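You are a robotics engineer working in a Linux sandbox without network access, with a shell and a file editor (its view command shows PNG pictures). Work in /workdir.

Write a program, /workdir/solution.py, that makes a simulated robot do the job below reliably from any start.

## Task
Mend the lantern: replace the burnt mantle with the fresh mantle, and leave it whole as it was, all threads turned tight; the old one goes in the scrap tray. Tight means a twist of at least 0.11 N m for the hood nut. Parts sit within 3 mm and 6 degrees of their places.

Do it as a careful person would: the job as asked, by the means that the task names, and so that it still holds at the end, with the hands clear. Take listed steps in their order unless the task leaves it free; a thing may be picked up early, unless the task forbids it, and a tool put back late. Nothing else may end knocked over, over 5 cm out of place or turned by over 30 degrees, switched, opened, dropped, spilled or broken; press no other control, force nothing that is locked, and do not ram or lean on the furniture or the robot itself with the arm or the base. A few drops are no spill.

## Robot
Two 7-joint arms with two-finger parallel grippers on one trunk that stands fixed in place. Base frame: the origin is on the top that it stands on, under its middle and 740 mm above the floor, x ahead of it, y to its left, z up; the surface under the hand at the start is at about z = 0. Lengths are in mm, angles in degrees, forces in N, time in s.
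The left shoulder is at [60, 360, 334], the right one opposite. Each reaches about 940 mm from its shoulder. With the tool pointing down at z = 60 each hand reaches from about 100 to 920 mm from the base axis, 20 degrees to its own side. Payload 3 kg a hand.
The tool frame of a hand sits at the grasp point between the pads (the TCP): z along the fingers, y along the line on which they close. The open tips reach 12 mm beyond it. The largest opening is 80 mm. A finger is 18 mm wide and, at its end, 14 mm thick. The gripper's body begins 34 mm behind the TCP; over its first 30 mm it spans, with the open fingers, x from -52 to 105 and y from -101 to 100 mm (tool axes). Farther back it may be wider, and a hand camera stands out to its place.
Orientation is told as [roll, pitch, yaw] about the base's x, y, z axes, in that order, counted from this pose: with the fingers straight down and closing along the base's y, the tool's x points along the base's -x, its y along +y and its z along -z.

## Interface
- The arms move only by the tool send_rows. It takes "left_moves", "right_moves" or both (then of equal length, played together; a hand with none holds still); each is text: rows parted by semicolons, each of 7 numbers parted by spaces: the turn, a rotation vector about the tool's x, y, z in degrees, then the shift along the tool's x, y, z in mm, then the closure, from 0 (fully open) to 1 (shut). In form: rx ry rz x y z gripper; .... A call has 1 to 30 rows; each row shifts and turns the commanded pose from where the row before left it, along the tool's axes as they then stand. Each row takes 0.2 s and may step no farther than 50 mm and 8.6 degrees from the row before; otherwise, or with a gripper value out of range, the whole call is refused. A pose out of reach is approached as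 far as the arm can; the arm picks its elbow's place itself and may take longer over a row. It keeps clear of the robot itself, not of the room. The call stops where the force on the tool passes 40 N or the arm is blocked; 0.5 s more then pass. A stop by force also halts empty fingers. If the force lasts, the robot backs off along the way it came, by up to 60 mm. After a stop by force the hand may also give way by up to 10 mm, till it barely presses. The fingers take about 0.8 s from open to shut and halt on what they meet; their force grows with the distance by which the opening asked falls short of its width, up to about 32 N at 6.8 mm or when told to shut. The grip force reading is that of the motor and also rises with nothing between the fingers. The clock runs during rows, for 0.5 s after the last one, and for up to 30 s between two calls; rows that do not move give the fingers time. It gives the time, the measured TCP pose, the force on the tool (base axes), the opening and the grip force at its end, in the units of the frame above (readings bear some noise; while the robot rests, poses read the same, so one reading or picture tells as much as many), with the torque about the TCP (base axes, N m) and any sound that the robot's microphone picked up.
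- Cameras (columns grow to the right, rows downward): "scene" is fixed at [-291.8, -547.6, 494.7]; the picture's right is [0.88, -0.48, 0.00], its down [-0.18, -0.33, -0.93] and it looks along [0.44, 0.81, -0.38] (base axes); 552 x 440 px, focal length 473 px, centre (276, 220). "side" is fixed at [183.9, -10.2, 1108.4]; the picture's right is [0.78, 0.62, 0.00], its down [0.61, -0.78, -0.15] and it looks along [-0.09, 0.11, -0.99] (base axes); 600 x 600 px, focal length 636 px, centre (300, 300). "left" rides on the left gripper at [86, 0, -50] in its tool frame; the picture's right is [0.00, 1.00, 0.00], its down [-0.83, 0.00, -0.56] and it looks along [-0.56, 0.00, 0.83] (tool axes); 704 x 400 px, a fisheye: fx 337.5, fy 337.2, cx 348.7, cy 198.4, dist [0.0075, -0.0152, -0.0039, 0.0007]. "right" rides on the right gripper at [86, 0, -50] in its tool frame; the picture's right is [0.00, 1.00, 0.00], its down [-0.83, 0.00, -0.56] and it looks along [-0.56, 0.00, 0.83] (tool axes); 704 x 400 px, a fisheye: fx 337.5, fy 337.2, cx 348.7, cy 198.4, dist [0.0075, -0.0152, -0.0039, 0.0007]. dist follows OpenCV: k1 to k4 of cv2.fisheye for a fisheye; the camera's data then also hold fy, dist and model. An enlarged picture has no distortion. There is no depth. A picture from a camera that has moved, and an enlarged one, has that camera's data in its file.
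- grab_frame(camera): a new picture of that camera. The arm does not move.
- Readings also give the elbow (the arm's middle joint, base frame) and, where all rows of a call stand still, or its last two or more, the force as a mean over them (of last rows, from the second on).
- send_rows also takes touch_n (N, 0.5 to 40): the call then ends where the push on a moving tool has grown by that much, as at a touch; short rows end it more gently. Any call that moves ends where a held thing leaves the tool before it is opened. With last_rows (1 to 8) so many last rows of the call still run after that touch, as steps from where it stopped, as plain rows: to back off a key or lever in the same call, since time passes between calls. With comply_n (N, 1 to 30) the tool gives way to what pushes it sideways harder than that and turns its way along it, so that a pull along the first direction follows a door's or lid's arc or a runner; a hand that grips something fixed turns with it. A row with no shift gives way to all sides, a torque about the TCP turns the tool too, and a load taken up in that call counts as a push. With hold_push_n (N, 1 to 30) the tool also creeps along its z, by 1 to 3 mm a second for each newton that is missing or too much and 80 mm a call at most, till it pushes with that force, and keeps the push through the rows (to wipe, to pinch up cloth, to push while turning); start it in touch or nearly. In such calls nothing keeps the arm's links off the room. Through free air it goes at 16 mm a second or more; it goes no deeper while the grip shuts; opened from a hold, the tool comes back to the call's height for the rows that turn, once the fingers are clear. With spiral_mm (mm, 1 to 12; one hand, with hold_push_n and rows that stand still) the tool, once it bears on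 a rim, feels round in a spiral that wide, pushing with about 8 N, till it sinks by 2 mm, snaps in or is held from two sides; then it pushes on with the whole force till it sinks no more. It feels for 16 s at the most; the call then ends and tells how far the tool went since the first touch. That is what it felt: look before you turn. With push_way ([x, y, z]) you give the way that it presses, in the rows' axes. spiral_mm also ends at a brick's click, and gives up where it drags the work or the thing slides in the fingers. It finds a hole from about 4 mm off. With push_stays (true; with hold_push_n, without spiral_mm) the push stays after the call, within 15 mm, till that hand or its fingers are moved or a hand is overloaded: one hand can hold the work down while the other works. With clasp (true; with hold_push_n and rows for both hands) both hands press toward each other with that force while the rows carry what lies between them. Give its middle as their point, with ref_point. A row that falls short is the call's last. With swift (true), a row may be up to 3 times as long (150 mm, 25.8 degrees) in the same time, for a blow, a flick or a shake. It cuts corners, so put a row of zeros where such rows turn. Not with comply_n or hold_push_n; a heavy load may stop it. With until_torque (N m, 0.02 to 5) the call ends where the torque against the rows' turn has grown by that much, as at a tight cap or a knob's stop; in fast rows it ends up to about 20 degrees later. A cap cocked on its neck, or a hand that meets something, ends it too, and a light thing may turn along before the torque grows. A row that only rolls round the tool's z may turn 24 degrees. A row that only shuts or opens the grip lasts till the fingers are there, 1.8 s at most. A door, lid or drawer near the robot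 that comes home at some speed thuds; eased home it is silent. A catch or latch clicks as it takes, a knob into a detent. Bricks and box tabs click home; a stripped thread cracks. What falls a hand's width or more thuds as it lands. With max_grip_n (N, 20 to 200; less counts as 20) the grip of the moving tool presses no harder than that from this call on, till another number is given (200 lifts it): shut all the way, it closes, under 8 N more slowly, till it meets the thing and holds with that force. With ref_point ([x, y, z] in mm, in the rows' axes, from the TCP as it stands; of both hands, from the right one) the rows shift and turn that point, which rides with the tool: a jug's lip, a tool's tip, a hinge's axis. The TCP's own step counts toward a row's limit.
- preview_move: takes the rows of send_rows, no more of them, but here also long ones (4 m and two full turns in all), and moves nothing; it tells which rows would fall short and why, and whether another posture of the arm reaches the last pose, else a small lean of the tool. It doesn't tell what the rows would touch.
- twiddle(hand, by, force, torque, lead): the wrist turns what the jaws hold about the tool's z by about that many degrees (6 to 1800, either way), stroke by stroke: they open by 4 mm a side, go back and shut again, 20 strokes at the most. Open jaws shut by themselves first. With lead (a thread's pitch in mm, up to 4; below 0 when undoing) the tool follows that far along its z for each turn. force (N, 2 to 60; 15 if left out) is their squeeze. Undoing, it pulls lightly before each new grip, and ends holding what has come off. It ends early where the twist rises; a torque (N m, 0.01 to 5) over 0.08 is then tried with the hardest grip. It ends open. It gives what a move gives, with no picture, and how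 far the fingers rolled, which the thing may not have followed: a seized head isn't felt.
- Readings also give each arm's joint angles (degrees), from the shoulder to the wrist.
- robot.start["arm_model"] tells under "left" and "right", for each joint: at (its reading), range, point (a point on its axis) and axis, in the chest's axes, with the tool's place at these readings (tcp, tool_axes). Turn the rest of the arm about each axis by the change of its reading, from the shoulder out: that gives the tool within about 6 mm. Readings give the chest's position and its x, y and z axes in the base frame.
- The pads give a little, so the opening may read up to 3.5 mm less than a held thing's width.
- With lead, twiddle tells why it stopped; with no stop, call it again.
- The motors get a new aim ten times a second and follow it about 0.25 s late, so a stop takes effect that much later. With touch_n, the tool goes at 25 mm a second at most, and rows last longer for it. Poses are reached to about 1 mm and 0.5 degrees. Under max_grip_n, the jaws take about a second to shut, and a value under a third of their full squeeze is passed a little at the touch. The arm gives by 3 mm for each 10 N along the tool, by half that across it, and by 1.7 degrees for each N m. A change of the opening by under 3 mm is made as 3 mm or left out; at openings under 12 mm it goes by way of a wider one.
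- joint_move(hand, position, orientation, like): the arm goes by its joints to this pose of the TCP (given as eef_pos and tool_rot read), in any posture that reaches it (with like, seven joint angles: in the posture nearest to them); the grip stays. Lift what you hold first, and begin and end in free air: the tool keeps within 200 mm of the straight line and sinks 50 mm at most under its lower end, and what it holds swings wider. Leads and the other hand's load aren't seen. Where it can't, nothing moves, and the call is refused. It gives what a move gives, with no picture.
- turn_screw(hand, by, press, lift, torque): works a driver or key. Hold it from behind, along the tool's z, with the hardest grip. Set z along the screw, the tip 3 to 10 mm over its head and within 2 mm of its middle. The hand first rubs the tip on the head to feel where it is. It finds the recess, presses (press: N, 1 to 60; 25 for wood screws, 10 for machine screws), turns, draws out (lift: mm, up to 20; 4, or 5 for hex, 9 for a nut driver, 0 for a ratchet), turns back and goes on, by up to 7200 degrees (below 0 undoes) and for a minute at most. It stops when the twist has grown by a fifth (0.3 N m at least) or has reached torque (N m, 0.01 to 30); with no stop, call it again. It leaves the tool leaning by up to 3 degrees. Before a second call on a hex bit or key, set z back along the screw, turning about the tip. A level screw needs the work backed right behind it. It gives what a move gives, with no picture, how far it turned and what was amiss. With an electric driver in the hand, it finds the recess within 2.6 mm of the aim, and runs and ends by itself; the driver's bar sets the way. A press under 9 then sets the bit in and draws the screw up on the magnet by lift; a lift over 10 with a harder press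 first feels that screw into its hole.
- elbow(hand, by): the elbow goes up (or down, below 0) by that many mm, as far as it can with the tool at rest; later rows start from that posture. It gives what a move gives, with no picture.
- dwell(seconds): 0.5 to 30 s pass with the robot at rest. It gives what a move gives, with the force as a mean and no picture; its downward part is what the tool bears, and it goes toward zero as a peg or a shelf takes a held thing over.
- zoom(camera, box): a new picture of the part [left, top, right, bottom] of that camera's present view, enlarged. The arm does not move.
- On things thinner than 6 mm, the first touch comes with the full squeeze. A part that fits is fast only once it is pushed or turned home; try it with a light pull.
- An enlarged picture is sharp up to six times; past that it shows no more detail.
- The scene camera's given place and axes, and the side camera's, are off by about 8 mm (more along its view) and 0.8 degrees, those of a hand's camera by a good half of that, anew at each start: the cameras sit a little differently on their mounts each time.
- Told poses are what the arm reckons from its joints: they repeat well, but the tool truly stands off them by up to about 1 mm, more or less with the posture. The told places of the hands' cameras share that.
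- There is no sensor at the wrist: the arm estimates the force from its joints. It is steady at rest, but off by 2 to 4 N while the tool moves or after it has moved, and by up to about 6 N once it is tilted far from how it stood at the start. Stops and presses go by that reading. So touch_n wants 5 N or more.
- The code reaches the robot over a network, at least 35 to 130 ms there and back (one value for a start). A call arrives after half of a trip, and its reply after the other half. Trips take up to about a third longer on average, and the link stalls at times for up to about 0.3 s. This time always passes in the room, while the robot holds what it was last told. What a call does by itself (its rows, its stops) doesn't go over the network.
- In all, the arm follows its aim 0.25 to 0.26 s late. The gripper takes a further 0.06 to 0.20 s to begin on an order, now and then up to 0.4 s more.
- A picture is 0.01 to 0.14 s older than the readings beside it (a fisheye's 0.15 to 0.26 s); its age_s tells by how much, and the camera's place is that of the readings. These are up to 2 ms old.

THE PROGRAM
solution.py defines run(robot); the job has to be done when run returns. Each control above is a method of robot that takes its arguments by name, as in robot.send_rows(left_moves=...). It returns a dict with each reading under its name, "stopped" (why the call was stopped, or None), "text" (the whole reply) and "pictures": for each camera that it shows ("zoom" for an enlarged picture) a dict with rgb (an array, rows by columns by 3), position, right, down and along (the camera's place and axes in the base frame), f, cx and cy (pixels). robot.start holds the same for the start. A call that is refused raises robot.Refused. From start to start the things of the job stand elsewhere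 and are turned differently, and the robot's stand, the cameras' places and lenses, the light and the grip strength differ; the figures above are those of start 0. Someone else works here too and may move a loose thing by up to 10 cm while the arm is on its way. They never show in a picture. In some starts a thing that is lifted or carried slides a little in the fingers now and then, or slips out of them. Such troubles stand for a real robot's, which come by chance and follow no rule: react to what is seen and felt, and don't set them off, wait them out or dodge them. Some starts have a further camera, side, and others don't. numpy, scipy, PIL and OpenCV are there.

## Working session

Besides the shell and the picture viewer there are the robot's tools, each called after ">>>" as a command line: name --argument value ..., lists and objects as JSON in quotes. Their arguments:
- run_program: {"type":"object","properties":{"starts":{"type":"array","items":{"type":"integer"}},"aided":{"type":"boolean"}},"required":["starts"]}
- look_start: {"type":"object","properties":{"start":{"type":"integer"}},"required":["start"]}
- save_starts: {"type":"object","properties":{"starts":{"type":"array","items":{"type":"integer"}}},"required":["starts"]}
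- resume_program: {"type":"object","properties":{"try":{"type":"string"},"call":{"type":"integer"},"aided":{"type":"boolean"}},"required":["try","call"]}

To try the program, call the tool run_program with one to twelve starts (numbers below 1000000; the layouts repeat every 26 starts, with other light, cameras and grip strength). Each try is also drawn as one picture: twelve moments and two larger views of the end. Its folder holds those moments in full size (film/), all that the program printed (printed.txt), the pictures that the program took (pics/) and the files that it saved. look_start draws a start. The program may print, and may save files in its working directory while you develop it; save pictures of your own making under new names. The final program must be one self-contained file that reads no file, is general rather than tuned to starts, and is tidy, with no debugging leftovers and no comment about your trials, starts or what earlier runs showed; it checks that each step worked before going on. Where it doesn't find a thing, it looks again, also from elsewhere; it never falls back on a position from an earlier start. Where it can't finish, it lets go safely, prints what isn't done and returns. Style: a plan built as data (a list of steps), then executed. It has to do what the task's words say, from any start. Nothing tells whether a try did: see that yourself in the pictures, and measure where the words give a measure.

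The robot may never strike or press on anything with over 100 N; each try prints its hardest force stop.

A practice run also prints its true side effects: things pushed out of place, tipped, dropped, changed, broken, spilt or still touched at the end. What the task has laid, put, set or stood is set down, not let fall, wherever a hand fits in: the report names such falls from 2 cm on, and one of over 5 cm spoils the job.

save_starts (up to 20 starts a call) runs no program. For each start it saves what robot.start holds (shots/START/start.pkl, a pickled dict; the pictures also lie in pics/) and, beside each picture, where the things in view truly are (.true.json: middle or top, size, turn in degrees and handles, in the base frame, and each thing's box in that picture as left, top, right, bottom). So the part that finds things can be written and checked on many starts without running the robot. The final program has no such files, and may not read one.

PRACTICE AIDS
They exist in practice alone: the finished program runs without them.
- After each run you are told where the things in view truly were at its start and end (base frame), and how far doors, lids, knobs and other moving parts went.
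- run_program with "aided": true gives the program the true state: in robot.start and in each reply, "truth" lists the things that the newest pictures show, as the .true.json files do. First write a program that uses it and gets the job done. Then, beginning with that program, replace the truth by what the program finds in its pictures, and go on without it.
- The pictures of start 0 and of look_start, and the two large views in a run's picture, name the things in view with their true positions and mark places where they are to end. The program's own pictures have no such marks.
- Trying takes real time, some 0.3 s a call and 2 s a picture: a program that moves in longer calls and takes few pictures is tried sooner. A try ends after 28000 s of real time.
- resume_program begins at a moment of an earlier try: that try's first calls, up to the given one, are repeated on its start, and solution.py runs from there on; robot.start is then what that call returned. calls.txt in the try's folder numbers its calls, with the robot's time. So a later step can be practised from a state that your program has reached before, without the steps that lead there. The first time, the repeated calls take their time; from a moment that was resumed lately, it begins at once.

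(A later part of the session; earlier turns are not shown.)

```bash
cd /workdir; cat src/f_route.py src/g_hand.py
```

```text
# ---------------------------------------------------------------------------- choosing the moves

STROKES = (120, 64)           # the nut is turned in long strokes, or in short ones where room is tight
LIFTS = (30, 70, 150, 245)    # heights at which a part may be carried over the table
LOOK_BACK = 65.0              # the hand stands back by this much to look before it acts
# How the open fingers stand round a part: spare opening, side, cost. From one side, a finger draws it in as it shuts.
CENTRED = ((16, 0, 0), (7, 0, 0.25))
ONE_SIDED = ((99, -1, 0.8), (99, 1, 0.8))
# Room wanted for: the hand's body, the jaws, the joints (degrees), the arm to itself, its links, the load.
ROOM_AT_WORK = np.array([6, 1.3, 5, 10, 12, 12])
ROOM_IN_TRAVEL = np.array([25, 25, 3, 15, 30, 0])
SELF_GUARD = (25, 35)         # the robot keeps the hand's body and the jaws this much farther from its own arms


def on_lantern(pose):
    return pose.place[..., 2] > 100


def rolled(tool, angle):
    return Pose(tool.place, tool.frame @ turn(angle * UP))


@dataclass
class Route:
    """A way to carry a part, or many of them in arrays. `hold` is the tool's pose in the part's axes."""
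    posture: np.ndarray
    source: Pose
    hold: Pose
    width: np.ndarray
    opening: np.ndarray
    goal: Pose
    lift: np.ndarray
    cost: np.ndarray

    def __getitem__(self, index):
        return Route(*(field[index] for field in vars(self).values()))

    def over(self, pose):
        rise = np.where(on_lantern(pose), ABOVE_ROD - pose.place[..., 2], self.lift)
        return (pose @ self.hold).shifted(np.multiply.outer(rise, UP))

    def transit(self):
        """The tool's halts from the lift to where it looks at the goal. It leaves and nears the lantern on the level."""
        first, last = self.over(self.source), self.over(self.goal)
        away = first.shifted(LOOK_BACK * unit((last.place - first.place) * [1, 1, 0]))
        short = last.shifted(-LOOK_BACK * compass(facing(last.frame)))
        return [first] + [away] * bool(on_lantern(self.source).any()) + [short if on_lantern(self.goal).any() else last]

    def stops(self):
        return self.transit() + [self.over(self.goal), self.goal @ self.hold]

    def back_from(self, pose):
        return pose @ self.hold @ upright(-LOOK_BACK * UP)

    def passing(self, rooms):
        """Those that leave room enough, the tighter ones at a higher cost."""
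        strain = ROOM_AT_WORK[:rooms.shape[1]] / np.maximum(rooms, 0.1)
        return replace(self, cost=self.cost + (strain ** 2).sum(1))[strain.max(1) < 1]

    def cheapest_first(self):
        return self[np.argsort(self.cost)]


class Planner:
    """Tries moves of one arm against the world, with the other arm as it stands in `other_posture`."""

    def __init__(self, world, arm, other, other_posture, part=None):
        self.arm, self.part, self.random = arm, part, world.random
        balls = zip(other.balls(other_posture[None])[0], other.ball_size)
        hand = other.tool(other_posture[None])[0] @ upright((28, 0, -140))
        other_arm = [Solid(hand, 0, 152, (82, 101))] + [Solid(upright(at), skin=size + 5) for at, size in balls]
        self.solids = world.solids([LANTERN, *world.stack] if part is LANTERN else [part]) + other_arm + [world.uncharted]
        self.guarded = [self.solids + [replace(solid, skin=solid.skin + margin) for solid in world.columns + other_arm]
                        for margin in SELF_GUARD]

    def pick(self, routes, count):
        """So many of the routes, by lot, the cheap ones being the likelier."""
        return routes[np.argsort(routes.cost - 0.25 * self.random.gumbel(size=len(routes.cost)))[:count]]

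    def hand_rooms(self, tools, openings):
        keys = np.c_[tools.place, 20 * tools.frame.reshape(-1, 9), openings].round()
        _, first, back = np.unique(keys, axis=0, return_index=True, return_inverse=True)
        rooms = [np.c_[least_gap(self.guarded[0], tools[some].carry(HAND_POINTS)),
                       least_gap(self.guarded[1], tools[some].carry(jaw_points(openings[some])))]
                 for some in np.array_split(first, len(first) // 500 + 1)]
        return np.concatenate(rooms)[back.ravel()]

    def rooms(self, postures, openings, loads=None):
        """The room that each posture leaves, as in ROOM_AT_WORK. `loads` are the carried part's poses."""
        arm, outer = self.arm, self.arm.far_out
        return np.c_[self.hand_rooms(arm.tool(postures), openings), arm.slack(postures), arm.own_gap(postures),
                     least_gap(self.solids, arm.balls(postures)[:, outer], arm.ball_size[outer]),
                     np.full(len(postures), ROOMY) if loads is None else least_gap(self.solids, loads.carry(self.part.rims))]

    def sift(self, routes, legs, loaded=()):
        """The routes that get through these tool poses in turn; the part counts on the `loaded` legs."""
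        postures, least = routes.posture.copy(), np.full((len(routes.cost), 6), ROOMY)
        for leg, (start, end) in enumerate(zip([self.arm.tool(postures)] + legs, legs)):
            for tools in steps_between(start, end, 25 if leg in loaded else 40, 20):
                live = np.flatnonzero((least > ROOM_AT_WORK).all(1))
                postures[live], there = self.arm.follow(postures[live], tools[live], 4)
                loads = tools[live] @ routes.hold[live].undone() if leg in loaded else None
                least[live] = np.minimum(least[live], self.rooms(postures[live], routes.opening[live], loads) * there[:, None])
        return routes.passing(least)

    def keeps_clear(self, posture, stops):
        """Whether the links keep clear on straight lines from this very posture through the tool poses."""
        postures = [posture[None]]
        for start, end in zip([self.arm.tool(posture[None])] + stops, stops):
            for tool in steps_between(start, in_a_row([end]), 25, 15):
                postures.append(self.arm.follow(postures[-1], tool, 4)[0])
        return self.rooms(np.concatenate(postures), np.zeros(len(postures)))[:, 4].min() > 0

    def postured(self, routes):
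        """Routes with the postures in which the arm gets to where they begin."""
        routes = self.pick(routes.passing(self.hand_rooms(routes.source @ routes.hold, routes.opening)), 100)
        postures, index = self.arm.reach(routes.source @ routes.hold, self.random)
        failures = (np.abs(postures[:, None] - np.reshape(self.arm.shunned, (-1, 7))).max(2) < 15).sum(1)
        costs = routes.cost[index] + norm(postures[:, [2, 4]] / 270) ** 2 + failures
        routes = replace(routes[index], posture=postures, cost=costs)[failures < 3]
        return self.pick(routes.passing(self.rooms(routes.posture, routes.opening)), 120)

    def stands(self, tools, costs=0.0):
        """Ways to stand at any of these tool poses with the hand open."""
        nothing = np.zeros(len(tools.place))
        holds = in_a_row([AS_IT_IS] * len(nothing))
        return self.postured(Route(nothing, tools, holds, nothing, nothing + 80, tools, nothing, nothing + costs)).cheapest_first()

    def grasps(self, sources, grips, styles=CENTRED):
        """Ways to take the part at any of these poses, as routes that lead nowhere yet."""
        which, heading, tilt, height, width, roll, x, z, cost, spare, side, dearer = np.array([
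            (which, heading, tilt, grip.height, grip.width, grip.roll, *grip.at, grip.cost, *style) for grip in grips
            for which, heading, tilt, style in product(range(len(sources.place)), grip.headings, grip.tilts, styles)]).T
        openings, frames = np.minimum(width + spare, 80), tool_frame(heading, tilt) @ turn(np.outer(roll, UP))
        aside = (side * (openings - width - 12) / 2)[:, None] * frames[..., 1]
        sources = sources[which.astype(int)] @ Pose(aside, np.eye(3))
        holds = Pose(np.outer(height, UP) - apply(frames, np.c_[x, 0 * x, z]), frames)
        too_low = 2.5 - (sources @ holds).carry(FINGER_POINTS)[..., 2].min(1)
        holds = holds.shifted(-np.clip(too_low, 0, 3)[:, None] * holds.axis)
        tools, routes = sources @ holds, Route(cost, sources, holds, width, openings, sources, 0 * cost, cost + dearer)
        routes = self.postured(routes[(np.abs(tools.frame[:, 2, 1]) < 0.1) & (tools.axis[:, 2] < -0.3)])
        return self.sift(routes, [routes.back_from(routes.source)])

    def twists(self, grasps, stroke):
        """The grasps that leave room for a stroke either way."""
        legs = [rolled(grasps.source @ grasps.hold, share * stroke) for share in (-0.5, 0.5)]
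        return self.sift(grasps, legs).cheapest_first()

    def carries(self, grasps, goals, goal_costs):
        """Routes from these grasps to any of the goals."""
        grasp, lift = grid(range(len(grasps.cost)), LIFTS).T
        routes = replace(grasps[grasp.astype(int)], lift=lift)
        routes.cost += np.abs(lift - 70) / 400
        routes = self.pick(self.sift(routes, [routes.over(routes.source)]), 120)
        route, goal = grid(range(len(routes.cost)), range(len(goal_costs))).astype(int).T
        routes = replace(routes[route], goal=goals[goal])
        start, end = routes.source @ routes.hold, routes.goal @ routes.hold
        swing = angle_between(start, end)
        routes.cost += goal_costs[goal] + 0.6 * (swing / 120) ** 2 + norm(end.place - start.place) / 600
        routes = self.pick(routes[(end.axis[:, 2] < 0) & (swing < 175)], 12000)
        routes = self.pick(routes.passing(self.hand_rooms(routes.goal @ routes.hold, routes.opening)), 2500)
        start, end = routes.transit()[-2:]
        rooms = np.min([self.hand_rooms(start.towards(end, share), routes.opening) for share in (0.15, 0.4, 0.7)], 0)
        routes = self.pick(routes[(rooms > ROOM_AT_WORK[:2]).all(1)], 700)
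        postures, there = self.arm.trace(routes.posture, [routes.goal @ routes.hold], 150)
        return self.sound(self.pick(routes.passing(self.rooms(postures, routes.opening) * there[:, None]), 200))

    def sound(self, routes):
        """The routes that can be run from end to end."""
        legs = routes.stops()
        return self.sift(routes, legs + [routes.back_from(routes.goal)], range(1, len(legs) - 1)).cheapest_first()

    def turned_about(self, routes):
        """The same routes the other way, from the postures in which they end."""
        postures, _ = self.arm.trace(routes.posture, routes.stops(), 40)
        return self.sound(replace(routes, posture=postures, source=routes.goal, goal=routes.source))

    def waypoints(self, start, end):
        """The two postures, and others that may be of use on the way from one to the other."""
        trail = np.array(self.arm.trail + [start])
        halfway = self.arm.tool(trail[:-1]).towards(self.arm.tool(trail[1:]), 0.5)
        stops = [start, end, self.arm.rest, *trail[:-1], *self.arm.follow((trail[:-1] + trail[1:]) / 2, halfway)[0]]
        for one, other in ((start, end), (end, start)):
            stops += [np.r_[one[:joints], other[joints:]] for joints in (1, 3)]
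            stops += [np.r_[one[0], rest] + angle * OUTWARD for angle in (-15, 15, 35) for rest in (one[1:], self.arm.tall[1:])]
            tool = self.arm.tool(one[None])
            for up, back in ((70, 0), (200, 0), (0, 90), (130, 130)):
                stops.append(self.arm.follow(one[None], tool.shifted(up * UP - back * tool.axis), 10)[0][0])
            stops += list(one + self.random.normal(0, 20, (10, 7)))
        stops = np.array(stops)
        return np.r_[stops[:2], stops[2:][(self.rooms(stops[2:], np.full(len(stops) - 2, 70)) > ROOM_AT_WORK).all(1)]]

    def way(self, start, end):
        """Postures that lead from one to another in straight joint moves; none if there is no way."""
        stops = self.waypoints(start, end)
        cramped = np.maximum(0.4 * ROOM_IN_TRAVEL - self.rooms(stops[:2], np.full(2, 70)), 0)
        counts = (np.abs(stops[:, None] - stops).max(2) / 5).astype(int) + 3
        costs, checked = 3 + 0.1 * counts, np.zeros(counts.shape, bool)
        while True:
            total, before = dijkstra(costs, indices=1, return_predecessors=True)
            chain = [0]
            while chain[-1] != 1:
                chain.append(before[chain[-1]])
            if total[0] > 2000 or checked[chain[:-1], chain[1:]].all():
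                return list(stops[chain[1:]]) if total[0] <= 2000 else []
            i, j = next(leg for leg in zip(chain, chain[1:]) if not checked[leg])
            postures = np.linspace(stops[i], stops[j], counts[i, j] + 2)[1:-1]
            near_ends = np.clip(2 - np.abs(postures[:, None] - stops[:2])[..., :6].max(2) / 8, 0, 1)
            rooms = self.rooms(postures, np.full(len(postures), 70)) + (near_ends[..., None] * cramped).max(1)
            costs[[i, j], [j, i]] += np.maximum((ROOM_IN_TRAVEL / np.maximum(rooms, 0.1)) ** 4 - 0.3, 0).sum()
            checked[[i, j], [j, i]] = True


# ---------------------------------------------------------------------------- driving a hand

class Hand:
    """One arm with its gripper and camera. `readings` is shared by both hands."""

    def __init__(self, robot, readings, name):
        self.robot, self.readings, self.name = robot, readings, name
        self.arm = Arm(robot.start, name)
        self.lens = robot.start["pictures"][name]
        self.told_camera = self.tool.undone() @ told_pose(self.lens)
        self.camera_error, self.calibrated = AS_IT_IS, False
        self.closure, self.holding = 0.0, False

    def read(self, what):
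        return np.array(self.readings[f"{self.name}_{what}"], float)

    @property
    def tool(self):
        return Pose(self.read("eef_pos"), Rotation.from_euler("xyz", self.read("tool_rot"), degrees=True).as_matrix()
                    @ FINGERS_DOWN)

    @property
    def posture(self):
        return self.read("joint angles")

    def call(self, control, **arguments):
        try:
            reply = getattr(self.robot, control)(**arguments)
        except self.robot.Refused as refusal:
            raise Setback(f"{control} was refused: {refusal}") from None
        self.readings.update(reply)
        if np.abs(self.posture - self.arm.trail[-1])[:6].max() > 5:
            self.arm.trail = self.arm.trail[-11:] + [self.posture]
        return reply

    def rows(self, targets, stride, swing):
        rows, at = [], self.tool
        for target in targets:
            for step in steps_between(at, target, stride, swing):
                change, at = at.undone() @ step, step
                rows.append([*turn_vector(change.frame), *change.place, self.closure])
        return rows

    def moves(self, rows):
        return {f"{self.name}_moves": ";".join(" ".join(f"{value:.3f}" for value in row) for row in rows)}

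    def send(self, rows, **options):
        """Runs the rows; tells whether they ended at a touch that was asked for."""
        for first in range(0, len(rows), 30):
            reply = self.call("send_rows", **self.moves(rows[first:first + 30]), **options)
            why = reply["stopped"] or ("out of reach" if "out of reach" in reply["text"] else "")
            self.holding &= "left the tool" not in why and bool(self.read("grip_width") > 5)
            if "as was asked" in why or ("spiral_mm" in options and self.holding):
                return True
            if why:
                raise Setback(f"the {self.name} arm stopped: {why}")
        return False

    def move(self, *targets, stride=30, **options):
        """Goes in straight lines through the tool poses, halting at each. If it is stopped, it goes back to the last halt."""
        for target in targets:
            start, holding = self.tool, self.holding
            try:
                if self.send(self.rows([target], stride, 7), **options):
                    return True
            except Setback:
                if self.holding == holding:
                    self.send(self.rows([start], 10, 4))
                raise
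        return False

    def grope(self, shift):
        """Goes slowly through room that has not been seen; tells whether nothing was in the way."""
        with suppress(Setback):
            return not self.send(self.rows([self.tool.shifted(shift)], 2.5, 7), touch_n=7)

    def roll(self, angle, **options):
        count = int(np.ceil(abs(angle) / 24))
        self.send([[0, 0, angle / count, 0, 0, 0, self.closure]] * count, **options)

    def sink(self, height, feel_round=False):
        """Lowers the tool till its load bears; tells whether that was at this height."""
        stalls = 0
        while stalls < 2 + feel_round:
            before = self.tool
            if stalls < 2:
                self.move(before.shifted((height - 4 - before.place[2]) * UP), stride=2.5, touch_n=6)
            else:
                self.send([[0] * 6 + [1]] * 2, hold_push_n=5, spiral_mm=3, push_way=(-UP @ before.frame).tolist())
            if self.tool.place[2] < height + 1.2:
                break
            stalls = stalls + 1 if before.place[2] - self.tool.place[2] < 2 else 1
        return self.tool.place[2] < height + 2.5

    def can_move(self, *targets):
        reply = self.call("preview_move", **self.moves(self.rows(targets, 400, 90)))
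        return "every row is in reach" in reply["text"]

    def open(self, width):
        self.closure, self.holding = 1 - min(width, 80) / 80, False
        self.send([[0] * 6 + [self.closure]])

    def shut(self, force=20):
        self.closure, self.holding = 1, True
        self.send([[0] * 6 + [1]], max_grip_n=force)

    def swing(self, posture):
        """Goes to a posture by the joints, in pieces short enough to keep to the straight way."""
        count = int(np.abs(posture - self.posture)[:6].max() / 55) + 1
        for piece in np.linspace(self.posture, posture, count + 1)[1:]:
            tool = self.arm.tool(piece[None])[0]
            angles = Rotation.from_matrix(tool.frame @ FINGERS_DOWN).as_euler("xyz", degrees=True)
            reply = self.call("joint_move", hand=self.name, position=tool.place.tolist(), orientation=angles.tolist(),
                              like=piece.tolist())
            asked, reached = self.arm.balls(np.array([piece, self.posture]))[:, self.arm.far_out]
            if reply["stopped"] or norm(reached - asked).max() > 40:
                raise Setback(f"the {self.name} arm did not get to its posture: {reply['stopped']}")

    def view(self, picture):
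        return View(picture, told_pose(picture) @ self.camera_error)

    def look(self):
        return self.view(self.call("grab_frame", camera=self.name)["pictures"][self.name])

    def zoom(self, points, margin):
        """An enlarged picture that takes in the points and so many mm around them."""
        whole = View(self.lens, self.tool @ self.told_camera @ self.camera_error)
        pixels = whole.project(points)
        middle = np.clip((pixels.min(0) + pixels.max(0)) / 2, 20, whole.size - 20)
        half = max(np.ptp(pixels, axis=0).max() / 2 + margin * whole.pixels_per_mm(points.mean(0)), 30)
        box = np.clip([middle - half, middle + half], 0, whole.size).astype(int).ravel()
        return self.view(self.call("zoom", camera=self.name, box=box.tolist())["pictures"]["zoom"])


class Crew:
    """The two hands: one works while the other rests out of the way."""

    def __init__(self, robot):
        readings = dict(robot.start)
        self.hands = [Hand(robot, readings, name) for name in ("left", "right")]
        self.world = World([hand.arm for hand in self.hands])
        self.engaged = None       # the hand and the route that were last taken up

    def other(self, hand):
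        return self.hands[hand is self.hands[0]]

    def planner(self, hand, part=None):
        return Planner(self.world, hand.arm, self.other(hand).arm, self.other(hand).arm.rest, part)

    def offers(self, routes_by, part=None, hands=None):
        """The best routes that `routes_by(planner)` gives for the hands, as (hand, route)."""
        hands = hands or [hand for hand in self.hands if hand.calibrated or part is None]
        offers = [(hand, route) for hand in hands for route in routes_by(self.planner(hand, part))[:6]]

        def cost(offer):
            hand, route = offer
            change = np.abs(route.posture - hand.posture).max()
            return route.cost + change / 400 + 0.5 * (np.abs(hand.posture - hand.arm.rest).max() < 30)

        return sorted(offers, key=cost)

    def travel(self, hand, posture):
        other = self.other(hand)
        planner = Planner(self.world, hand.arm, other.arm, other.posture)
        stops = planner.way(hand.posture, posture)
        for stop in stops:
            hand.swing(stop)
        return bool(stops)

    def retire(self, hand):
        if np.abs(hand.posture - hand.arm.rest).max() > 6 and not self.travel(hand, hand.arm.rest):
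            raise Setback(f"the {hand.name} arm finds no way to its rest")

    def choose_rests(self):
        """Lets each arm rest facing away from the middle, if the hedge leaves room for that."""
        for hand in self.hands * 2:
            rests = hand.arm.tall + np.outer([180, 165, 150, 0, -15], OUTWARD)
            rooms = self.planner(hand).rooms(rests, np.full(len(rests), 80))
            hand.arm.rest = rests[np.argmax(rooms[:, [0, 4]].min(1))]

    def withdraw(self):
        for hand in sorted(self.hands, key=lambda hand: hand.tool.place[2]):
            self.retire(hand)

    def approach(self, offers, moves=lambda route: []):
        """Brings the empty hand of the first offer that works to the first of `moves(route)`, ready for the others."""
        for hand, route in offers:
            self.retire(self.other(hand))
            start, *others = moves(route) or [route.source]
            posture, _ = hand.arm.trace(route.posture[None], [in_a_row([start])], 20)
            self.engaged = hand, route
            if self.travel(hand, posture[0]):
                if others:
                    hand.open(route.opening)
                if not others or self.planner(hand).keeps_clear(hand.posture, others) and hand.can_move(*others):
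                    return hand, route
                self.shun()
        raise NoWay("neither arm finds a clear way")

    def shun(self):
        """Makes routes like the last one less welcome."""
        if self.engaged:
            hand, route = self.engaged
            hand.arm.shunned.append(route.posture)
        self.engaged = None

    def stand_at(self, tools, hands=None):
        """Brings a hand to one of these tool poses."""
        offers = self.offers(lambda planner: planner.stands(tools), hands=hands)
        return self.approach(offers)[0]
```

```bash
cd /workdir; cat src/h_find.py
```

```text
# ---------------------------------------------------------------------------- finding things

LOOKOUTS = [(230, 0, 440), (330, 220, 440), (330, -220, 440)]
MORE_LOOKOUTS = grid((150, 380), (0, 220, -220), [300]).tolist() + [(350, 450, 300), (350, -450, 300)]
STILL_THERE, FOUND, SURE = 0.55, 0.75, 0.92    # shares of a thing's usual score
STANDING = np.array([2, 2, 0.6, 0, 0, 0])      # how far off things may well be: along and about x, y, z
RESTING = np.array([2, 2, 0.6, 0, 0, 4])
SEATED = np.array([0.7, 0.7, 0.7, 0.7, 0.7, 0])
THREADED = np.array([0.5, 0.5, 2, 0, 0, 0])
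ASKEW = np.array([1.5, 1.5, 3, 4, 4, 0])
HELD = np.array([2.5, 0.4, 2.5, 0.5, 4, 0])    # in the tool's axes


def looking_at(point, headings, tilts, distances, asides=(0,)):
    """Tool poses that stand back from a point along the fingers, and to one side."""
    headings, tilts, distances, asides = grid(headings, tilts, distances, asides).T
    frames = tool_frame(headings, tilts)
    return Pose(point - distances[:, None] * frames[..., 2] + asides[:, None] * frames[..., 1], frames)


def best_first(fits):
    return sorted(fits, key=lambda fit: -fit[1])


class Finder:
    """Keeps the world's poses up to date by looking."""

    def __init__(self, crew):
        self.crew, self.world = crew, crew.world

    def sight(self, hand, thing, pose, freedom=None, reach=16):
        """The pose of a thing that is near this one, from an enlarged picture, with the score of the fit."""
        shape, (reach, step) = self.world.shape_of(thing), (4, 1) if on_lantern(pose) else (reach, 2)
        if freedom is None:
            level = abs(pose.axis[2]) > 0.99 and not isinstance(shape, Panel)
            freedom = ASKEW if on_lantern(pose) else STANDING if level else RESTING
        view = hand.zoom(pose.carry(shape.outline(pose.local(hand.tool.place))[0]), reach + 5)
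        guesses = [(pose, 1)]
        if thing.tipping and freedom is STANDING:
            guesses.append((pose @ thing.reversed, 0.85 if pose.axis[2] > 0 else 1))
        fits = [(refine(view, shape, slide(view, shape, guess, reach, step)[0], freedom), odds) for guess, odds in guesses]
        (pose, score), _ = max(fits, key=lambda fit: fit[0][1] * fit[1])
        return pose, score / thing.clarity

    def confirm(self, hand, thing):
        """Looks at a thing where it was last seen, and notes its pose."""
        world = self.world
        thing = LANTERN if thing in world.stack else thing
        pose, score = self.sight(hand, thing, world.poses[thing])
        if score < STILL_THERE:
            world.lost.add(thing)
            world.refuted.append((thing, world.poses[thing].place))
            raise Setback(f"the {thing.name} is not where it was expected")
        world.poses[thing] = upright(pose.place * [1, 1, 0]) if thing is LANTERN else pose

    def confirm_seated(self, hand, part):
        """Looks whether a part that was let go on the lantern has stayed in its place."""
        world = self.world
        (_, square), (pose, askew) = (self.sight(hand, part, world.seat(part), freedom) for freedom in (SEATED, ASKEW))
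        if max(square, askew) < 0.5 or askew > 1.07 * square and lean_of(pose) > 3.5:
            world.lost.add(part)
            raise Setback(f"the {part.name} is not seen in its place")
        world.stack[part] = part.seat + part.thread
        del world.poses[part]

    def hold_on(self, hand, part, hold):
        """The tool's pose in the axes of the part that it holds, as it is seen now."""
        expected = hand.tool @ hold.undone()
        view = hand.zoom(expected.carry(part.rims), 10)
        for looseness in (1, 3):
            pose, score = refine(view, part.shape, expected, HELD * looseness, hand.tool.frame,
                                 (looseness, 0.8, 0.4, 0.25))
            if score > STILL_THERE * part.clarity:
                return pose.undone() @ hand.tool
        raise Setback(f"the {part.name} is not seen in the fingers")

    def nut_rise(self, hand):
        """How far the nut stands above its seat."""
        stack = self.world.stack
        last = stack.pop(NUT)
        try:
            self.confirm(hand, LANTERN)
        finally:
            stack[NUT] = last
        seat = self.world.poses[LANTERN].shifted(NUT.seat * UP)
        view, poses = hand.zoom(seat.carry(NUT.rims), 15), seat.shifted(np.outer(np.arange(-1.5, 9, 0.25), UP))
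        scores = view.agreement(NUT.shape.outline(seat.local(view.camera.place)), poses, 0.7)
        pose, score = refine(view, NUT.shape, Pose(poses.place[np.argmax(scores)], seat.frame), THREADED)
        if score < STILL_THERE * NUT.clarity:
            raise Setback("the nut is not seen on the rod")
        return pose.place[2] - NUT.seat

    def likely_places(self, wide, thing):
        """Places on the table that are in sight and show the thing's colour."""
        bare = wide.shows_bare(MAP_CELLS)
        likely = (distances(bare) < 90) & (norm(MAP_CELLS - wide.camera.place * [1, 1, 0]) < 1.1 * wide.camera.place[2])
        if thing is LEAFLET:
            likely[::2], likely[:, ::2] = False, False
        places = self.world.supported(MAP_CELLS[likely]) if thing in SMALL_THINGS else MAP_CELLS[likely & ~bare]
        if thing.colour:
            probes = wide.project(places + min(0.6 * thing.shape.height, 22) * UP)
            places = places[sample(cv2.blur(wide.coloured(thing.colour), (11, 11)), probes) > 0.25]
        return places[self.world.in_sight(places, wide.camera.place, thing)]

    def credit(self, thing, pose, wide=None):
        """How far a sighting is to be believed, going by earlier close looks there and by its colour."""
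        credit = 0.8 ** sum(other is thing and norm(place - pose.place) < 15 for other, place in self.world.refuted)
        if wide and thing in SMALL_THINGS:
            body = pose.carry(0.7 * thing.rims + 0.15 * thing.shape.height * UP)
            credit *= min(1, 0.3 + sample(wide.coloured(thing.colour), wide.project(body)).mean())
        return credit

    def proposals(self, hand, wide, thing):
        """The few poses of a thing that fit best, of all that can be seen from here."""
        shape, places, found = self.world.shape_of(thing), self.likely_places(wide, thing), []
        tiles, blur = places[:, :2] // 170, 5 if thing is LEAFLET else 2.5
        for tile in np.unique(tiles, axis=0):
            here, tries = places[(tiles == tile).all(1)], []
            view = hand.zoom(here, 45) if thing in SMALL_THINGS else wide
            for attitude in thing.attitudes:
                outline = shape.outline(attitude.shifted(here.mean(0)).local(view.camera.place))
                scores = view.agreement([half[::len(half) // 100 + 1] for half in outline], attitude.shifted(here), blur)
                tries.append((attitude.shifted(here[np.argmax(scores)]), scores.max()))
            found += [refine(view, shape, pose, RESTING * blur / 2, blurs=(2, 0.7))
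                      for pose, _ in tries[:1] + best_first(tries[1:])[:2]]
        found = [(pose, score * self.credit(thing, pose, wide)) for pose, score in found]
        return [pose for pose, score in best_first(found)[:3] if score > STILL_THERE * thing.clarity]

    def search(self, hand, wide, thing):
        """Sightings of a thing from where the hand is, beginning where it was last seen."""
        last = self.world.poses.get(thing)
        if last is not None and not on_lantern(last) and wide.shows(wide.project(last.place)):
            yield self.sight(hand, thing, last, reach=10)
        for guess in self.proposals(hand, wide, thing):
            yield self.sight(hand, thing, guess, reach=10)

    def lookouts(self, places):
        """Brings a hand to each of the places that it can get to; gives the hand and its picture."""
        for place in places:
            with suppress(NoWay):
                hand = self.crew.stand_at(looking_at(np.array(place), (165, 180, 195), (22, 30), [0]))
                yield hand, hand.look()

    def survey(self, sights, things, thorough=True):
        """Looks for things through (hand, wide picture) pairs; gives the pictures."""
        views, best = [], dict.fromkeys(things, FOUND)
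        for hand, wide in sights:
            views.append(wide)
            for thing in things:
                for pose, score in self.search(hand, wide, thing) if best[thing] < SURE else ():
                    score *= self.credit(thing, pose, wide)
                    if score > best[thing]:
                        self.world.poses[thing], best[thing] = pose, score
                        self.world.lost.discard(thing)
                    if score > SURE:
                        break
            if not thorough and min(best.values()) > SURE:
                break
        return views

    def overlook(self):
        """Charts the table, the hedge and the big things from high above."""
        def sights():
            for hand, roll in product(self.crew.hands, (65, -65, 0)):
                hand.swing(np.r_[hand.arm.tall[:6], roll])
                yield hand, hand.look()

        self.crew.withdraw()
        views = self.survey(sights(), (LANTERN, LEAFLET, TRAY, BLOCK))
        self.world.place_hedge(views)
        self.world.chart(np.any([view.shows_bare(MAP_CELLS) for view in views], 0))
        self.crew.choose_rests()

    def look_round(self):
        """Looks at the table and the things beside the lantern from closer by."""
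        views = self.survey(self.lookouts(LOOKOUTS), (TRAY, BLOCK, FRESH))
        under_lantern = norm(MAP_CELLS - self.world.poses[LANTERN].place) < 125
        self.world.chart(np.any([self.world.bare, under_lantern] + [view.shows_bare(MAP_CELLS) for view in views], 0))

    def look_on_lantern(self, part):
        """Looks whether a lost part has come to rest on the lantern, at any height."""
        world = self.world
        hand = self.crew.stand_at(looking_at(world.poses[LANTERN].place + 235 * UP, range(0, 360, 20), [15], [70]))
        self.confirm(hand, LANTERN)
        poses = world.seat(part).shifted(np.outer(np.arange(0, ABOVE_ROD - 14 - part.seat - part.thread), UP))
        view = hand.zoom(poses.carry(part.rims).reshape(-1, 3), 5)
        scores = view.agreement(part.shape.outline(world.seat(part).local(view.camera.place)), poses, 1)
        pose, score = self.sight(hand, part, Pose(poses.place[np.argmax(scores)], poses.frame))
        if score * self.credit(part, pose) > STILL_THERE:
            world.poses[part] = pose
            world.lost.discard(part)

    def look_near(self, place, height):
        """Brings a hand to where its camera looks down on a place; gives the hand and its picture."""
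        with suppress(NoWay):
            hand = self.crew.stand_at(looking_at(place * [1, 1, 0] + height * UP, range(0, 360, 20), (20, 34), [0]))
            yield hand, hand.look()

    def need(self, thing):
        """Makes sure that a thing's pose is known: looks where it last was, then all over the table."""
        world = self.world

        def missing():
            return thing not in world.stack and (thing in world.lost or thing not in world.poses)

        last = world.poses.get(thing)
        if missing() and last is not None:
            if thing in SMALL_THINGS and norm((last.place - world.poses[LANTERN].place)[:2]) < 45:
                self.look_on_lantern(thing)
            if missing():
                self.survey(self.look_near(last.place, 440 if thing is LANTERN else 270), [thing])
        for places in (LOOKOUTS, MORE_LOOKOUTS):
            if missing():
                self.survey(self.lookouts(places), [thing], thorough=False)
        if missing():
            raise Setback(f"the {thing.name} was not found")

    def calibrate(self, hand):
        """Finds how the hand's camera sits, from how the lantern seems to shift between viewpoints."""
        shape, sightings = self.world.shape_of(LANTERN), []
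        top = self.world.poses[LANTERN].shifted(205 * UP)
        outward = heading_of(hand.arm.base - top.place)
        for turned, tilt, distance, aside in ((0, 35, 130, 0), (-60, 35, 75, 35), (-60, 0, 75, 0), (60, 0, 75, 0),
                                              (60, 35, 75, -35), (0, 15, 75, 0)):
            off, farther = grid(range(-120, 121, 15), (0, 50)).T
            tools = looking_at(top.place, outward + turned + off[::2], [tilt], [distance, distance + 50], [aside])
            offers = self.crew.offers(lambda planner: planner.stands(tools, (off / 50) ** 2 + farther / 80), hands=[hand])
            with suppress(NoWay):
                self.crew.approach(offers)
                pose, score = self.sight(hand, LANTERN, self.world.poses[LANTERN], STANDING + [0, 0, 3, 0, 0, 0])
                told = hand.tool @ hand.told_camera
                if score > STILL_THERE:
                    sightings.append((told, (told @ hand.camera_error).undone() @ pose.shifted(205 * UP)))
        if len(sightings) < 3:
            print(f"  the {hand.name} hand gets no good view of the lantern and is not used on it")
            return
        told, seen = (in_a_row(poses) for poses in zip(*sightings))

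        def misses(x):
            cameras = told @ Pose(x[:3], turn(x[3:6]))
            places = (cameras @ seen).place
            rays, miss = unit(places - cameras.place), places - [x[6], x[7], 205]
            miss = miss - 0.6 * rays * (miss * rays).sum(1, keepdims=True)
            return np.r_[miss.ravel() / 0.5, x[:3] / [4, 4, 8], x[3:6] / 0.35]

        fit = optimize.least_squares(misses, np.r_[np.zeros(6), top.place[:2]], loss="soft_l1")
        if np.abs(fit.fun).max() > 6:
            raise Setback("the sightings of the lantern do not agree")
        hand.camera_error, hand.calibrated = Pose(fit.x[:3], turn(fit.x[3:6])), True
        self.world.poses[LANTERN] = upright([*fit.x[6:], 0])
```

```bash
cd /workdir; cat src/i_job.py
```

```text
# ---------------------------------------------------------------------------- the job

DODGES = [(1, 0), (-1, 0), (0, 1), (1, 0.4), (-1, -0.4), (0, -1), (1, -0.4), (-1, 0.4)]    # sideways and up
PUSH = 11                     # N down on the nut while it is turned; this keeps the lantern from turning along
TIGHT = 0.11                  # N m


def all_round(pose):
    """A pose turned about its axis in steps, with no cost for any of them."""
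    return pose @ turned_round(AS_IT_IS, 10), np.zeros(36)


class Job:
    """The steps of the plan. Each goes by what is known of the world, so that it can be tried again."""

    def __init__(self, robot):
        self.crew = Crew(robot)
        self.world, self.finder = self.crew.world, Finder(self.crew)
        self.load = None          # the hand, the part and the route, while a part is carried
        self.stands = []          # where the lantern stood before each shift, and the room that it had there
        self.unwound = 0.0        # turns of the nut from its seat; each is a millimetre

    # ------------------------------------------------------------------------ where parts may go

    def spots(self, part, lean=0, height=0):
        """Poses on the table, or so far above it, for a part that leans by so much; with their costs."""
        world = self.world
        places, spare = world.free_spots(part)
        goals = spread(places + height * UP, turned_round(part.leaning(lean), 30))
        costs = (norm(goals.place - world.poses[LANTERN].place) + norm(goals.place - MIDDLE)) / 500
        costs += np.repeat(np.maximum(55 - spare, 0) / 30, 12)
        for thing in {TRAY, FRESH}.intersection(world.poses) - {part}:
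            costs += 2 * np.exp(-(norm(goals.place - world.poses[thing].place) / 130) ** 2)
        return goals, costs

    def seats(self, part):
        """Poses on the lantern; a part that came from it goes back the same way round, if it can."""
        goals, _ = all_round(self.world.seat(part))
        return goals, (angle_between(AS_IT_IS, goals) > 1) * float(part in PARTS)

    def tray_places(self):
        """Poses in the tray, or just above its floor; with their costs."""
        tray = self.world.poses[TRAY]
        places = np.r_[grid((-22, 0, 22), (-12, 0, 12), (0, 8)), grid((-30, 0, 30), (-20, 0, 20), [14])]
        goals = spread(tray.carry(places + TRAY_FLOOR * UP), turned_round(AS_IT_IS, 10))
        return goals, norm(goals.place - tray.place) / 100 + (goals.place[:, 2] - TRAY_FLOOR) / 10

    # ------------------------------------------------------------------------ how they may get there

    def offers(self, part, goals, costs):
        source = self.world.pose_of(part)
        sources = in_a_row([source, source @ part.reversed][:1 + (part.two_ended and part.rest_like(source) > 0)])
        by_the_rod = on_lantern(source) or on_lantern(goals).any()
        ways = (part.grips, CENTRED) if by_the_rod else (part.grips + part.table_grips, CENTRED + ONE_SIDED)
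        return self.crew.offers(lambda planner: planner.carries(planner.grasps(sources, *ways), goals, costs), part)

    def backwards(self, part, sources, costs, grips):
        """Routes into the tray from any of these poses, sought from the tray's end."""
        goals = self.tray_places()[0]
        goals = goals[self.world.random.choice(len(goals.place), 4)]
        return self.crew.offers(lambda planner: planner.turned_about(
            planner.carries(planner.grasps(goals, grips), sources, costs)), part)

    def scrappings(self, part):
        """Routes into the tray or, if that is hard to get at, to a spot from which it can be reached."""
        source, grips = self.world.pose_of(part), part.grips if part in self.world.stack else part.table_grips
        offers = self.offers(part, *self.tray_places())
        for _ in range(4):
            offers = offers or self.backwards(part, *all_round(source), grips)
        for _ in range(4):
            for _, route in [] if offers else self.backwards(part, *self.spots(part), part.table_grips)[:1]:
                offers = self.offers(part, *all_round(route.source))
        return offers

    def relays(self, part):
        """Routes that take a part to another spot as it is."""
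        return self.offers(part, *self.spots(part, part.rest_like(self.world.pose_of(part))))

    def rightings(self, part):
        """Routes that stand a fallen part upright, or tip it so far that it settles nearer to that."""
        pose = self.world.pose_of(part)
        for lean, tipped, height, *grips in part.tipping:
            if lean == part.rest_like(pose):
                sources, goals = all_round(pose)[0], self.spots(part, tipped, height)
                return self.crew.offers(lambda planner: planner.carries(planner.grasps(sources, grips), *goals), part)
        return self.offers(part, *self.spots(part)) if part.rest_like(pose) else []

    def twists(self, stroke=STROKES[0]):
        nut = in_a_row([self.world.seat(NUT)])
        with self.world.supposing(stack={part: part.seat for part in PARTS}):
            return self.crew.offers(lambda planner: planner.twists(planner.grasps(nut, NUT.grips[:1]), stroke), NUT)

    def lantern_moves(self, place):
        def routes_by(planner):
            routes = planner.grasps(in_a_row([self.world.poses[LANTERN]]), LANTERN.grips + LANTERN.table_grips)
            routes = replace(routes, goal=routes.source.shifted(place - self.world.poses[LANTERN].place))
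            return planner.sift(routes, [routes.goal @ routes.hold, routes.back_from(routes.goal)]).cheapest_first()

        return self.crew.offers(routes_by, LANTERN)

    def detours(self, part, routes, further=True):
        """Routes that bring a part nearer to having some of the `routes()`, at once or by a further detour."""
        if rightings := self.rightings(part):
            return rightings
        for rank, (hand, route) in enumerate(self.relays(part)[:3]):
            with self.world.supposing({part: route.goal}):
                if routes() or further and rank == 0 and self.detours(part, routes, False):
                    return [(hand, route)]
        return []

    # ------------------------------------------------------------------------ carrying

    def take(self, part, offers, moves):
        """Looks at a part from close by and grasps it. Gives nothing if it was too far off for the route."""
        believed = self.world.pose_of(part)
        hand, route = self.crew.approach(offers, lambda r: [r.back_from(r.source), r.source @ r.hold, *moves(r)])
        self.finder.confirm(hand, part)
        seen = self.world.pose_of(part)
        if norm(seen.place - believed.place) > 5 or angle_between(seen, believed) > 6:
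            return None, None
        route.source = seen @ believed.undone() @ route.source
        hand.move(route.back_from(route.source))
        if hand.move(route.source @ route.hold, stride=5, touch_n=8):
            raise Setback(f"the fingers met something on their way to the {part.name}")
        return hand, route

    def carry(self, part, offers):
        """Takes a part along one of the routes."""
        hand, route = self.take(part, offers, lambda r: r.stops() + [r.back_from(r.goal)])
        if hand is None:
            return
        hand.shut()
        self.load = hand, part, route
        self.world.stack.pop(part, None)
        self.world.poses.pop(part, None)
        if abs(hand.read("grip_width") - route.width) > 6:
            hand.open(route.opening)
            self.world.refuted.append((part, route.source.place))
            raise Setback(f"the fingers did not close on the {part.name}")
        self.deliver(hand, part, route)

    def deliver(self, hand, part, route):
        world, onto_lantern = self.world, on_lantern(route.goal)
        lifted, *halts = route.transit()
        hand.move(lifted, stride=12)
        hand.move(*halts, stride=25)
        target = LANTERN if onto_lantern else TRAY if world.inside(TRAY, route.goal.place) else None
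        if target:
            believed = world.poses[target]
            self.finder.confirm(hand, target)
            route.goal = world.poses[target] @ believed.undone() @ route.goal
            hand.move(route.over(route.goal), stride=20)
        self.lower(hand, part, route)
        hand.open(route.opening)
        self.load = None
        world.poses[part] = route.goal if target is not TRAY else replace(route.goal, place=world.supported(route.goal.place))
        hand.move(route.back_from(route.goal), stride=12)
        if onto_lantern:
            self.finder.confirm_seated(hand, part)
        elif abs(lean_of(route.goal) - part.rest_like(route.goal)) > 3:
            world.lost.add(part)
        else:
            self.finder.confirm(hand, part)

    def lower(self, hand, part, route):
        """Lowers the held part till it rests at the goal."""
        for _ in range(3):
            route.hold = self.finder.hold_on(hand, part, route.hold)
            down = route.goal @ route.hold
            height = hand.tool.place[2] - down.place[2]
            hand.move(down.shifted(height * UP))
            if height > 45 and not on_lantern(route.goal):
                hand.move(down.shifted(45 * UP))
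            if hand.sink(down.place[2], feel_round=on_lantern(route.goal)):
                return
            hand.move(hand.tool.shifted(8 * UP))
        raise Setback(f"the {part.name} does not go down to its place")

    def set_aside(self, hand, part, route):
        """Lowers a part that is still held, by touch alone, onto a free spot or the table end of its route."""
        self.world.bare &= norm(MAP_CELLS - route.goal.place) > 60
        held = replace(route, posture=hand.posture, source=hand.tool @ route.hold.undone(),
                       goal=route.goal if on_lantern(route.source) else route.source)
        for lean in (part.rest_like(held.source), *part.leans):
            ways = self.crew.planner(hand, part).carries(held[None], *self.spots(part, lean))
            if len(ways.cost):
                held = ways[0]
                break
        hand.move(*held.transit(), stride=15)
        hand.sink((held.goal @ held.hold).place[2])

    def bring(self, part, routes, arrived, directly=True):
        """Moves a part till it has `arrived()`: by one of the `routes()`, if need be by detours or after making room."""
        def moves():
            return directly and (routes() or routes()) or self.detours(part, routes)

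        for _ in range(8):
            self.finder.need(part)
            if arrived():
                return
            try:
                self.carry(part, moves() or moves())
            except NoWay:
                self.make_room(moves)
        raise Setback(f"the {part.name} does not get to its place")

    def make_room(self, moves):
        """Shifts the lantern to a place at which there are easy `moves()` and the nut can be turned."""
        world, here, choices = self.world, self.world.poses[LANTERN].place, []
        places = here + np.concatenate([length * compass(np.arange(0, 360, 20)) for length in (40, 80, 125)])
        for place in filter(lambda place: world.lantern_can_go(here, place), places[np.argsort(norm(places - MIDDLE))]):
            with world.supposing({LANTERN: upright(place)}):
                offers = self.twists() and moves()
            if offers and self.lantern_moves(place):
                choices.append((offers[0][1].cost + norm(place - here) / 200, place))
                if choices[-1][0] < 2.5 + 0.7 * len(choices):
                    break
        if not choices:
            raise Setback("there is no room to work in")
        self.stands.append((here, world.lantern_room(here)))
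        self.shift_lantern(min(choices, key=lambda choice: choice[0])[1])

    def shift_lantern(self, place):
        """Takes the lantern by its top and moves it just above the table."""
        world = self.world
        hand, route = self.take(LANTERN, self.lantern_moves(place), lambda r: [r.goal @ r.hold])
        if hand is None:
            return
        grasp = hand.tool
        hand.shut(200)
        try:
            hand.move(grasp.shifted(11 * UP), stride=3)
            hand.move(hand.tool.shifted((place - route.source.place) * [1, 1, 0]), stride=6)
        finally:
            world.poses[LANTERN] = world.poses[LANTERN].shifted((hand.tool.place - grasp.place) * [1, 1, 0])
            if hand.holding:
                hand.sink(grasp.place[2])
            hand.open(route.opening)
        hand.move(route.back_from(world.poses[LANTERN]), stride=12)
        self.finder.confirm(hand, LANTERN)

    # ------------------------------------------------------------------------ turning the nut

    def face_nut(self):
        """Brings an open hand over the nut; gives it with its route and the stroke that it has room for."""
        for stroke in STROKES:
            with suppress(NoWay):
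                return *self.crew.approach(self.twists(stroke), lambda r: [r.back_from(r.source)] + [
                    rolled(r.source @ r.hold, share * stroke) for share in (0, -0.5, 0, 0.5)]), stroke
        raise NoWay("neither hand has room to turn the nut")

    def grip_nut(self, hand, route, stroke):
        """Grips the nut with the hand rolled back by half of a stroke."""
        grasp = rolled(self.world.pose_of(NUT) @ route.hold, -stroke / 2)
        hand.roll(turn_vector((hand.tool.undone() @ grasp).frame)[2])
        hand.move(grasp, stride=12)
        hand.shut(200)
        if abs(hand.read("grip_width") - route.width) > 5:
            raise Setback("the fingers did not close on the nut")

    def turn_nut(self, hand, angle):
        hand.roll(angle, hold_push_n=PUSH)
        self.unwound -= angle / 360
        self.world.stack[NUT] = NUT.seat + np.clip(self.unwound, 0, NUT.thread)

    def release_nut(self, hand, route):
        hand.open(route.opening)
        hand.move(hand.tool.shifted(4.5 * UP))

    def check_nut(self, hand, route):
        """Draws back to look at the nut; its height corrects the count of turns if the two differ much."""
        back = route.back_from(self.world.pose_of(NUT))
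        hand.move(hand.tool.shifted((back.place - hand.tool.place) * UP), back, stride=15)
        rise = self.finder.nut_rise(hand)
        if abs(rise - np.clip(self.unwound, 0, NUT.thread)) > 1.9:
            self.unwound = rise

    def wind(self, hand, route, stroke, goal):
        """Turns the nut till it is `goal` turns from its seat."""
        for _ in range(8):
            self.check_nut(hand, route)
            angle = (self.unwound - goal) * 360
            if abs(angle) < 20:
                return
            count = int(np.ceil(abs(angle) / stroke))
            for _ in range(min(count, 960 // stroke)):
                self.grip_nut(hand, route, angle / count)
                self.turn_nut(hand, angle / count)
                self.release_nut(hand, route)
        raise Setback("the nut does not follow its thread")

    def feels_tight(self, twists, widths):
        """Whether the twist has risen, or has begun to force the fingers apart.

        Single readings are rough, so more is asked of them the earlier they come."""
        needed = np.interp(self.unwound, (-0.4, -0.25, -0.1, 0.2), (TIGHT, 1.5 * TIGHT, 1.5 * TIGHT, 2.5 * TIGHT))
        forced_apart = self.unwound < -0.15 and min(widths[-2:]) > np.median(widths[:25]) + 0.35
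        return len(twists) > 25 and (np.mean(twists[-10:]) > np.median(twists[:-12]) + needed or forced_apart)

    # ------------------------------------------------------------------------ the steps

    def draw_in(self, hand):
        """Draws a hand in towards its shoulder. Behind a twig of the hedge it feels along for the twig's end."""
        dodges = cycle(DODGES)
        aside, up = next(dodges)
        for _ in range(50):
            outward = (hand.tool.place - hand.arm.base) * [1, 1, 0]
            way = unit(outward)
            if norm(outward) < 410 or hand.grope(400 * way - outward):
                return
            hand.grope(8 * way)
            step = 35 * (aside * np.cross(UP, way) + up * UP)
            if hand.tool.place[2] + step[2] < 330 or not hand.grope(step):
                aside, up = next(dodges)
        raise Setback(f"the {hand.name} hand is caught on something")

    def raise_arms(self):
        """Draws the hands in and then up, never farther out than they stand."""
        for hand in self.crew.hands:
            self.draw_in(hand)
        for hand in self.crew.hands:
            hand.move(hand.arm.tool(hand.arm.tall[None])[0].shifted(-60 * UP))
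            hand.swing(hand.arm.tall)

    def overlook(self):
        self.finder.overlook()
        self.finder.need(LANTERN)

    def calibrate(self, name):
        self.finder.need(LANTERN)
        self.finder.calibrate(next(hand for hand in self.crew.hands if hand.name == name))

    def look_round(self):
        self.finder.look_round()

    def clear_way(self):
        """Makes sure, while the table is still empty, that the nut can be turned and the fresh mantle put on."""
        def routes():
            with self.world.supposing(stack={}):
                return self.offers(FRESH, *self.seats(FRESH))

        if not self.twists():
            self.make_room(self.twists)
        self.bring(FRESH, routes, routes, directly=False)

    def unscrew(self):
        self.finder.need(LANTERN)
        self.wind(*self.face_nut(), NUT.thread + 2.3)

    def take_off(self, part):
        self.bring(part, lambda: self.offers(part, *self.spots(part)), lambda: not on_lantern(self.world.pose_of(part)))

    def scrap(self, part):
        def in_tray():
            pose = self.world.pose_of(part)
            return not on_lantern(pose) and self.world.inside(TRAY, pose.place + pose.axis * part.shape.height / 2)

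        self.finder.need(TRAY)
        self.bring(part, lambda: self.scrappings(part), in_tray)

    def put_on(self, part):
        self.bring(part, lambda: self.offers(part, *self.seats(part)), lambda: part in self.world.stack)

    def tighten(self):
        """Winds the nut down to a turn from its seat, and then feels the twist in small steps."""
        self.finder.need(LANTERN)
        hand, route, stroke = self.face_nut()
        self.unwound = min(self.unwound, NUT.thread)
        self.wind(hand, route, stroke, 1)
        twists, widths, tight = [], [], False
        while not tight and self.unwound > -1.3:
            self.grip_nut(hand, route, STROKES[-1])
            for _ in range(8):
                self.turn_nut(hand, STROKES[-1] / 8)
                twists.append(-hand.read("moment") @ hand.tool.axis)
                widths.append(hand.read("grip_width"))
                if tight := self.feels_tight(twists, widths):
                    break
            self.release_nut(hand, route)
        self.unwound = 0.0
        self.check_nut(hand, route)
        if self.unwound or not tight:
            raise Setback("the nut is not tight")

    def put_lantern_back(self):
        """Takes the lantern straight back to where it first stood, or else by way of its later stands."""
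        world = self.world
        for _ in range(6):
            here = world.poses[LANTERN].place
            if not self.stands or norm(here - self.stands[0][0]) < 8:
                return
            places = [place + short * unit(here - place) for place, room in self.stands for short in (0, 20, 35)
                      if world.lantern_room(place) > min(LANTERN_ROOM, room - 6) and norm(here - place) > short + 8]
            places = (place for place in places if world.lantern_can_go(place, here, LANTERN_ROOM) and self.lantern_moves(place))
            if (place := next(places, None)) is None:
                break
            self.shift_lantern(place)
        if norm(world.poses[LANTERN].place - self.stands[0][0]) > 45:
            raise Setback("the lantern is not back in its place")

    def recover(self):
        """After a setback: sets down what is still held, frees the hands and looks for what is lost."""
        self.crew.shun()
        if self.load and self.load[0].holding:
            self.set_aside(*self.load)
        self.let_go()
        for thing in (LANTERN, TRAY, *SMALL_THINGS):
            if thing in self.world.lost:
                self.finder.need(thing)

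    def let_go(self):
        """Opens the hands, lowering first what they still hold, and draws them back from the work."""
        if self.load:
            (hand, part, _), self.load = self.load, None
            self.world.poses[part] = upright(self.world.supported(hand.tool.place))
            self.world.lost.add(part)
        for hand in self.crew.hands:
            if hand.holding:
                hand.grope(-hand.tool.place[2] * UP)
            if hand.closure == 1:
                hand.open(hand.read("grip_width") + 12)
            if hand.tool.place[2] < 250:
                hand.grope(-45 * hand.tool.axis)

    def withdraw(self):
        self.crew.withdraw()


PLAN = [
    ("raise the arms", Job.raise_arms),
    ("look over the table", Job.overlook),
    ("calibrate the left camera", Job.calibrate, "left"),
    ("calibrate the right camera", Job.calibrate, "right"),
    ("find the other things", Job.look_round),
    ("clear the way for the fresh mantle", Job.clear_way),
    ("unscrew the nut", Job.unscrew),
    ("take off the nut", Job.take_off, NUT),
    ("take off the hood", Job.take_off, HOOD),
    ("take off the guard", Job.take_off, GUARD),
    ("take off the globe", Job.take_off, GLOBE),
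    ("put the burnt mantle in the scrap tray", Job.scrap, BURNT),
    ("put on the fresh mantle", Job.put_on, FRESH),
    ("put on the globe", Job.put_on, GLOBE),
    ("put on the guard", Job.put_on, GUARD),
    ("put on the hood", Job.put_on, HOOD),
    ("put on the nut", Job.put_on, NUT),
    ("tighten the nut", Job.tighten),
    ("put the lantern back where it stood", Job.put_lantern_back),
    ("withdraw the hands", Job.withdraw),
]
RETRIES = 5


def attempt(action, *arguments):
    try:
        action(*arguments)
    except Setback as setback:
        print(f"  setback: {setback}")
        return False
    return True


def run(robot):
    job = Job(robot)
    for number, (what, step, *arguments) in enumerate(PLAN):
        print(what)
        if not any((first or attempt(job.recover)) and attempt(step, job, *arguments) for first in [True] + [False] * RETRIES):
            attempt(job.let_go)
            attempt(job.withdraw)
            print("not done:", "; ".join(entry[0] for entry in PLAN[number:]))
            return
    print("the lantern is mended")
```

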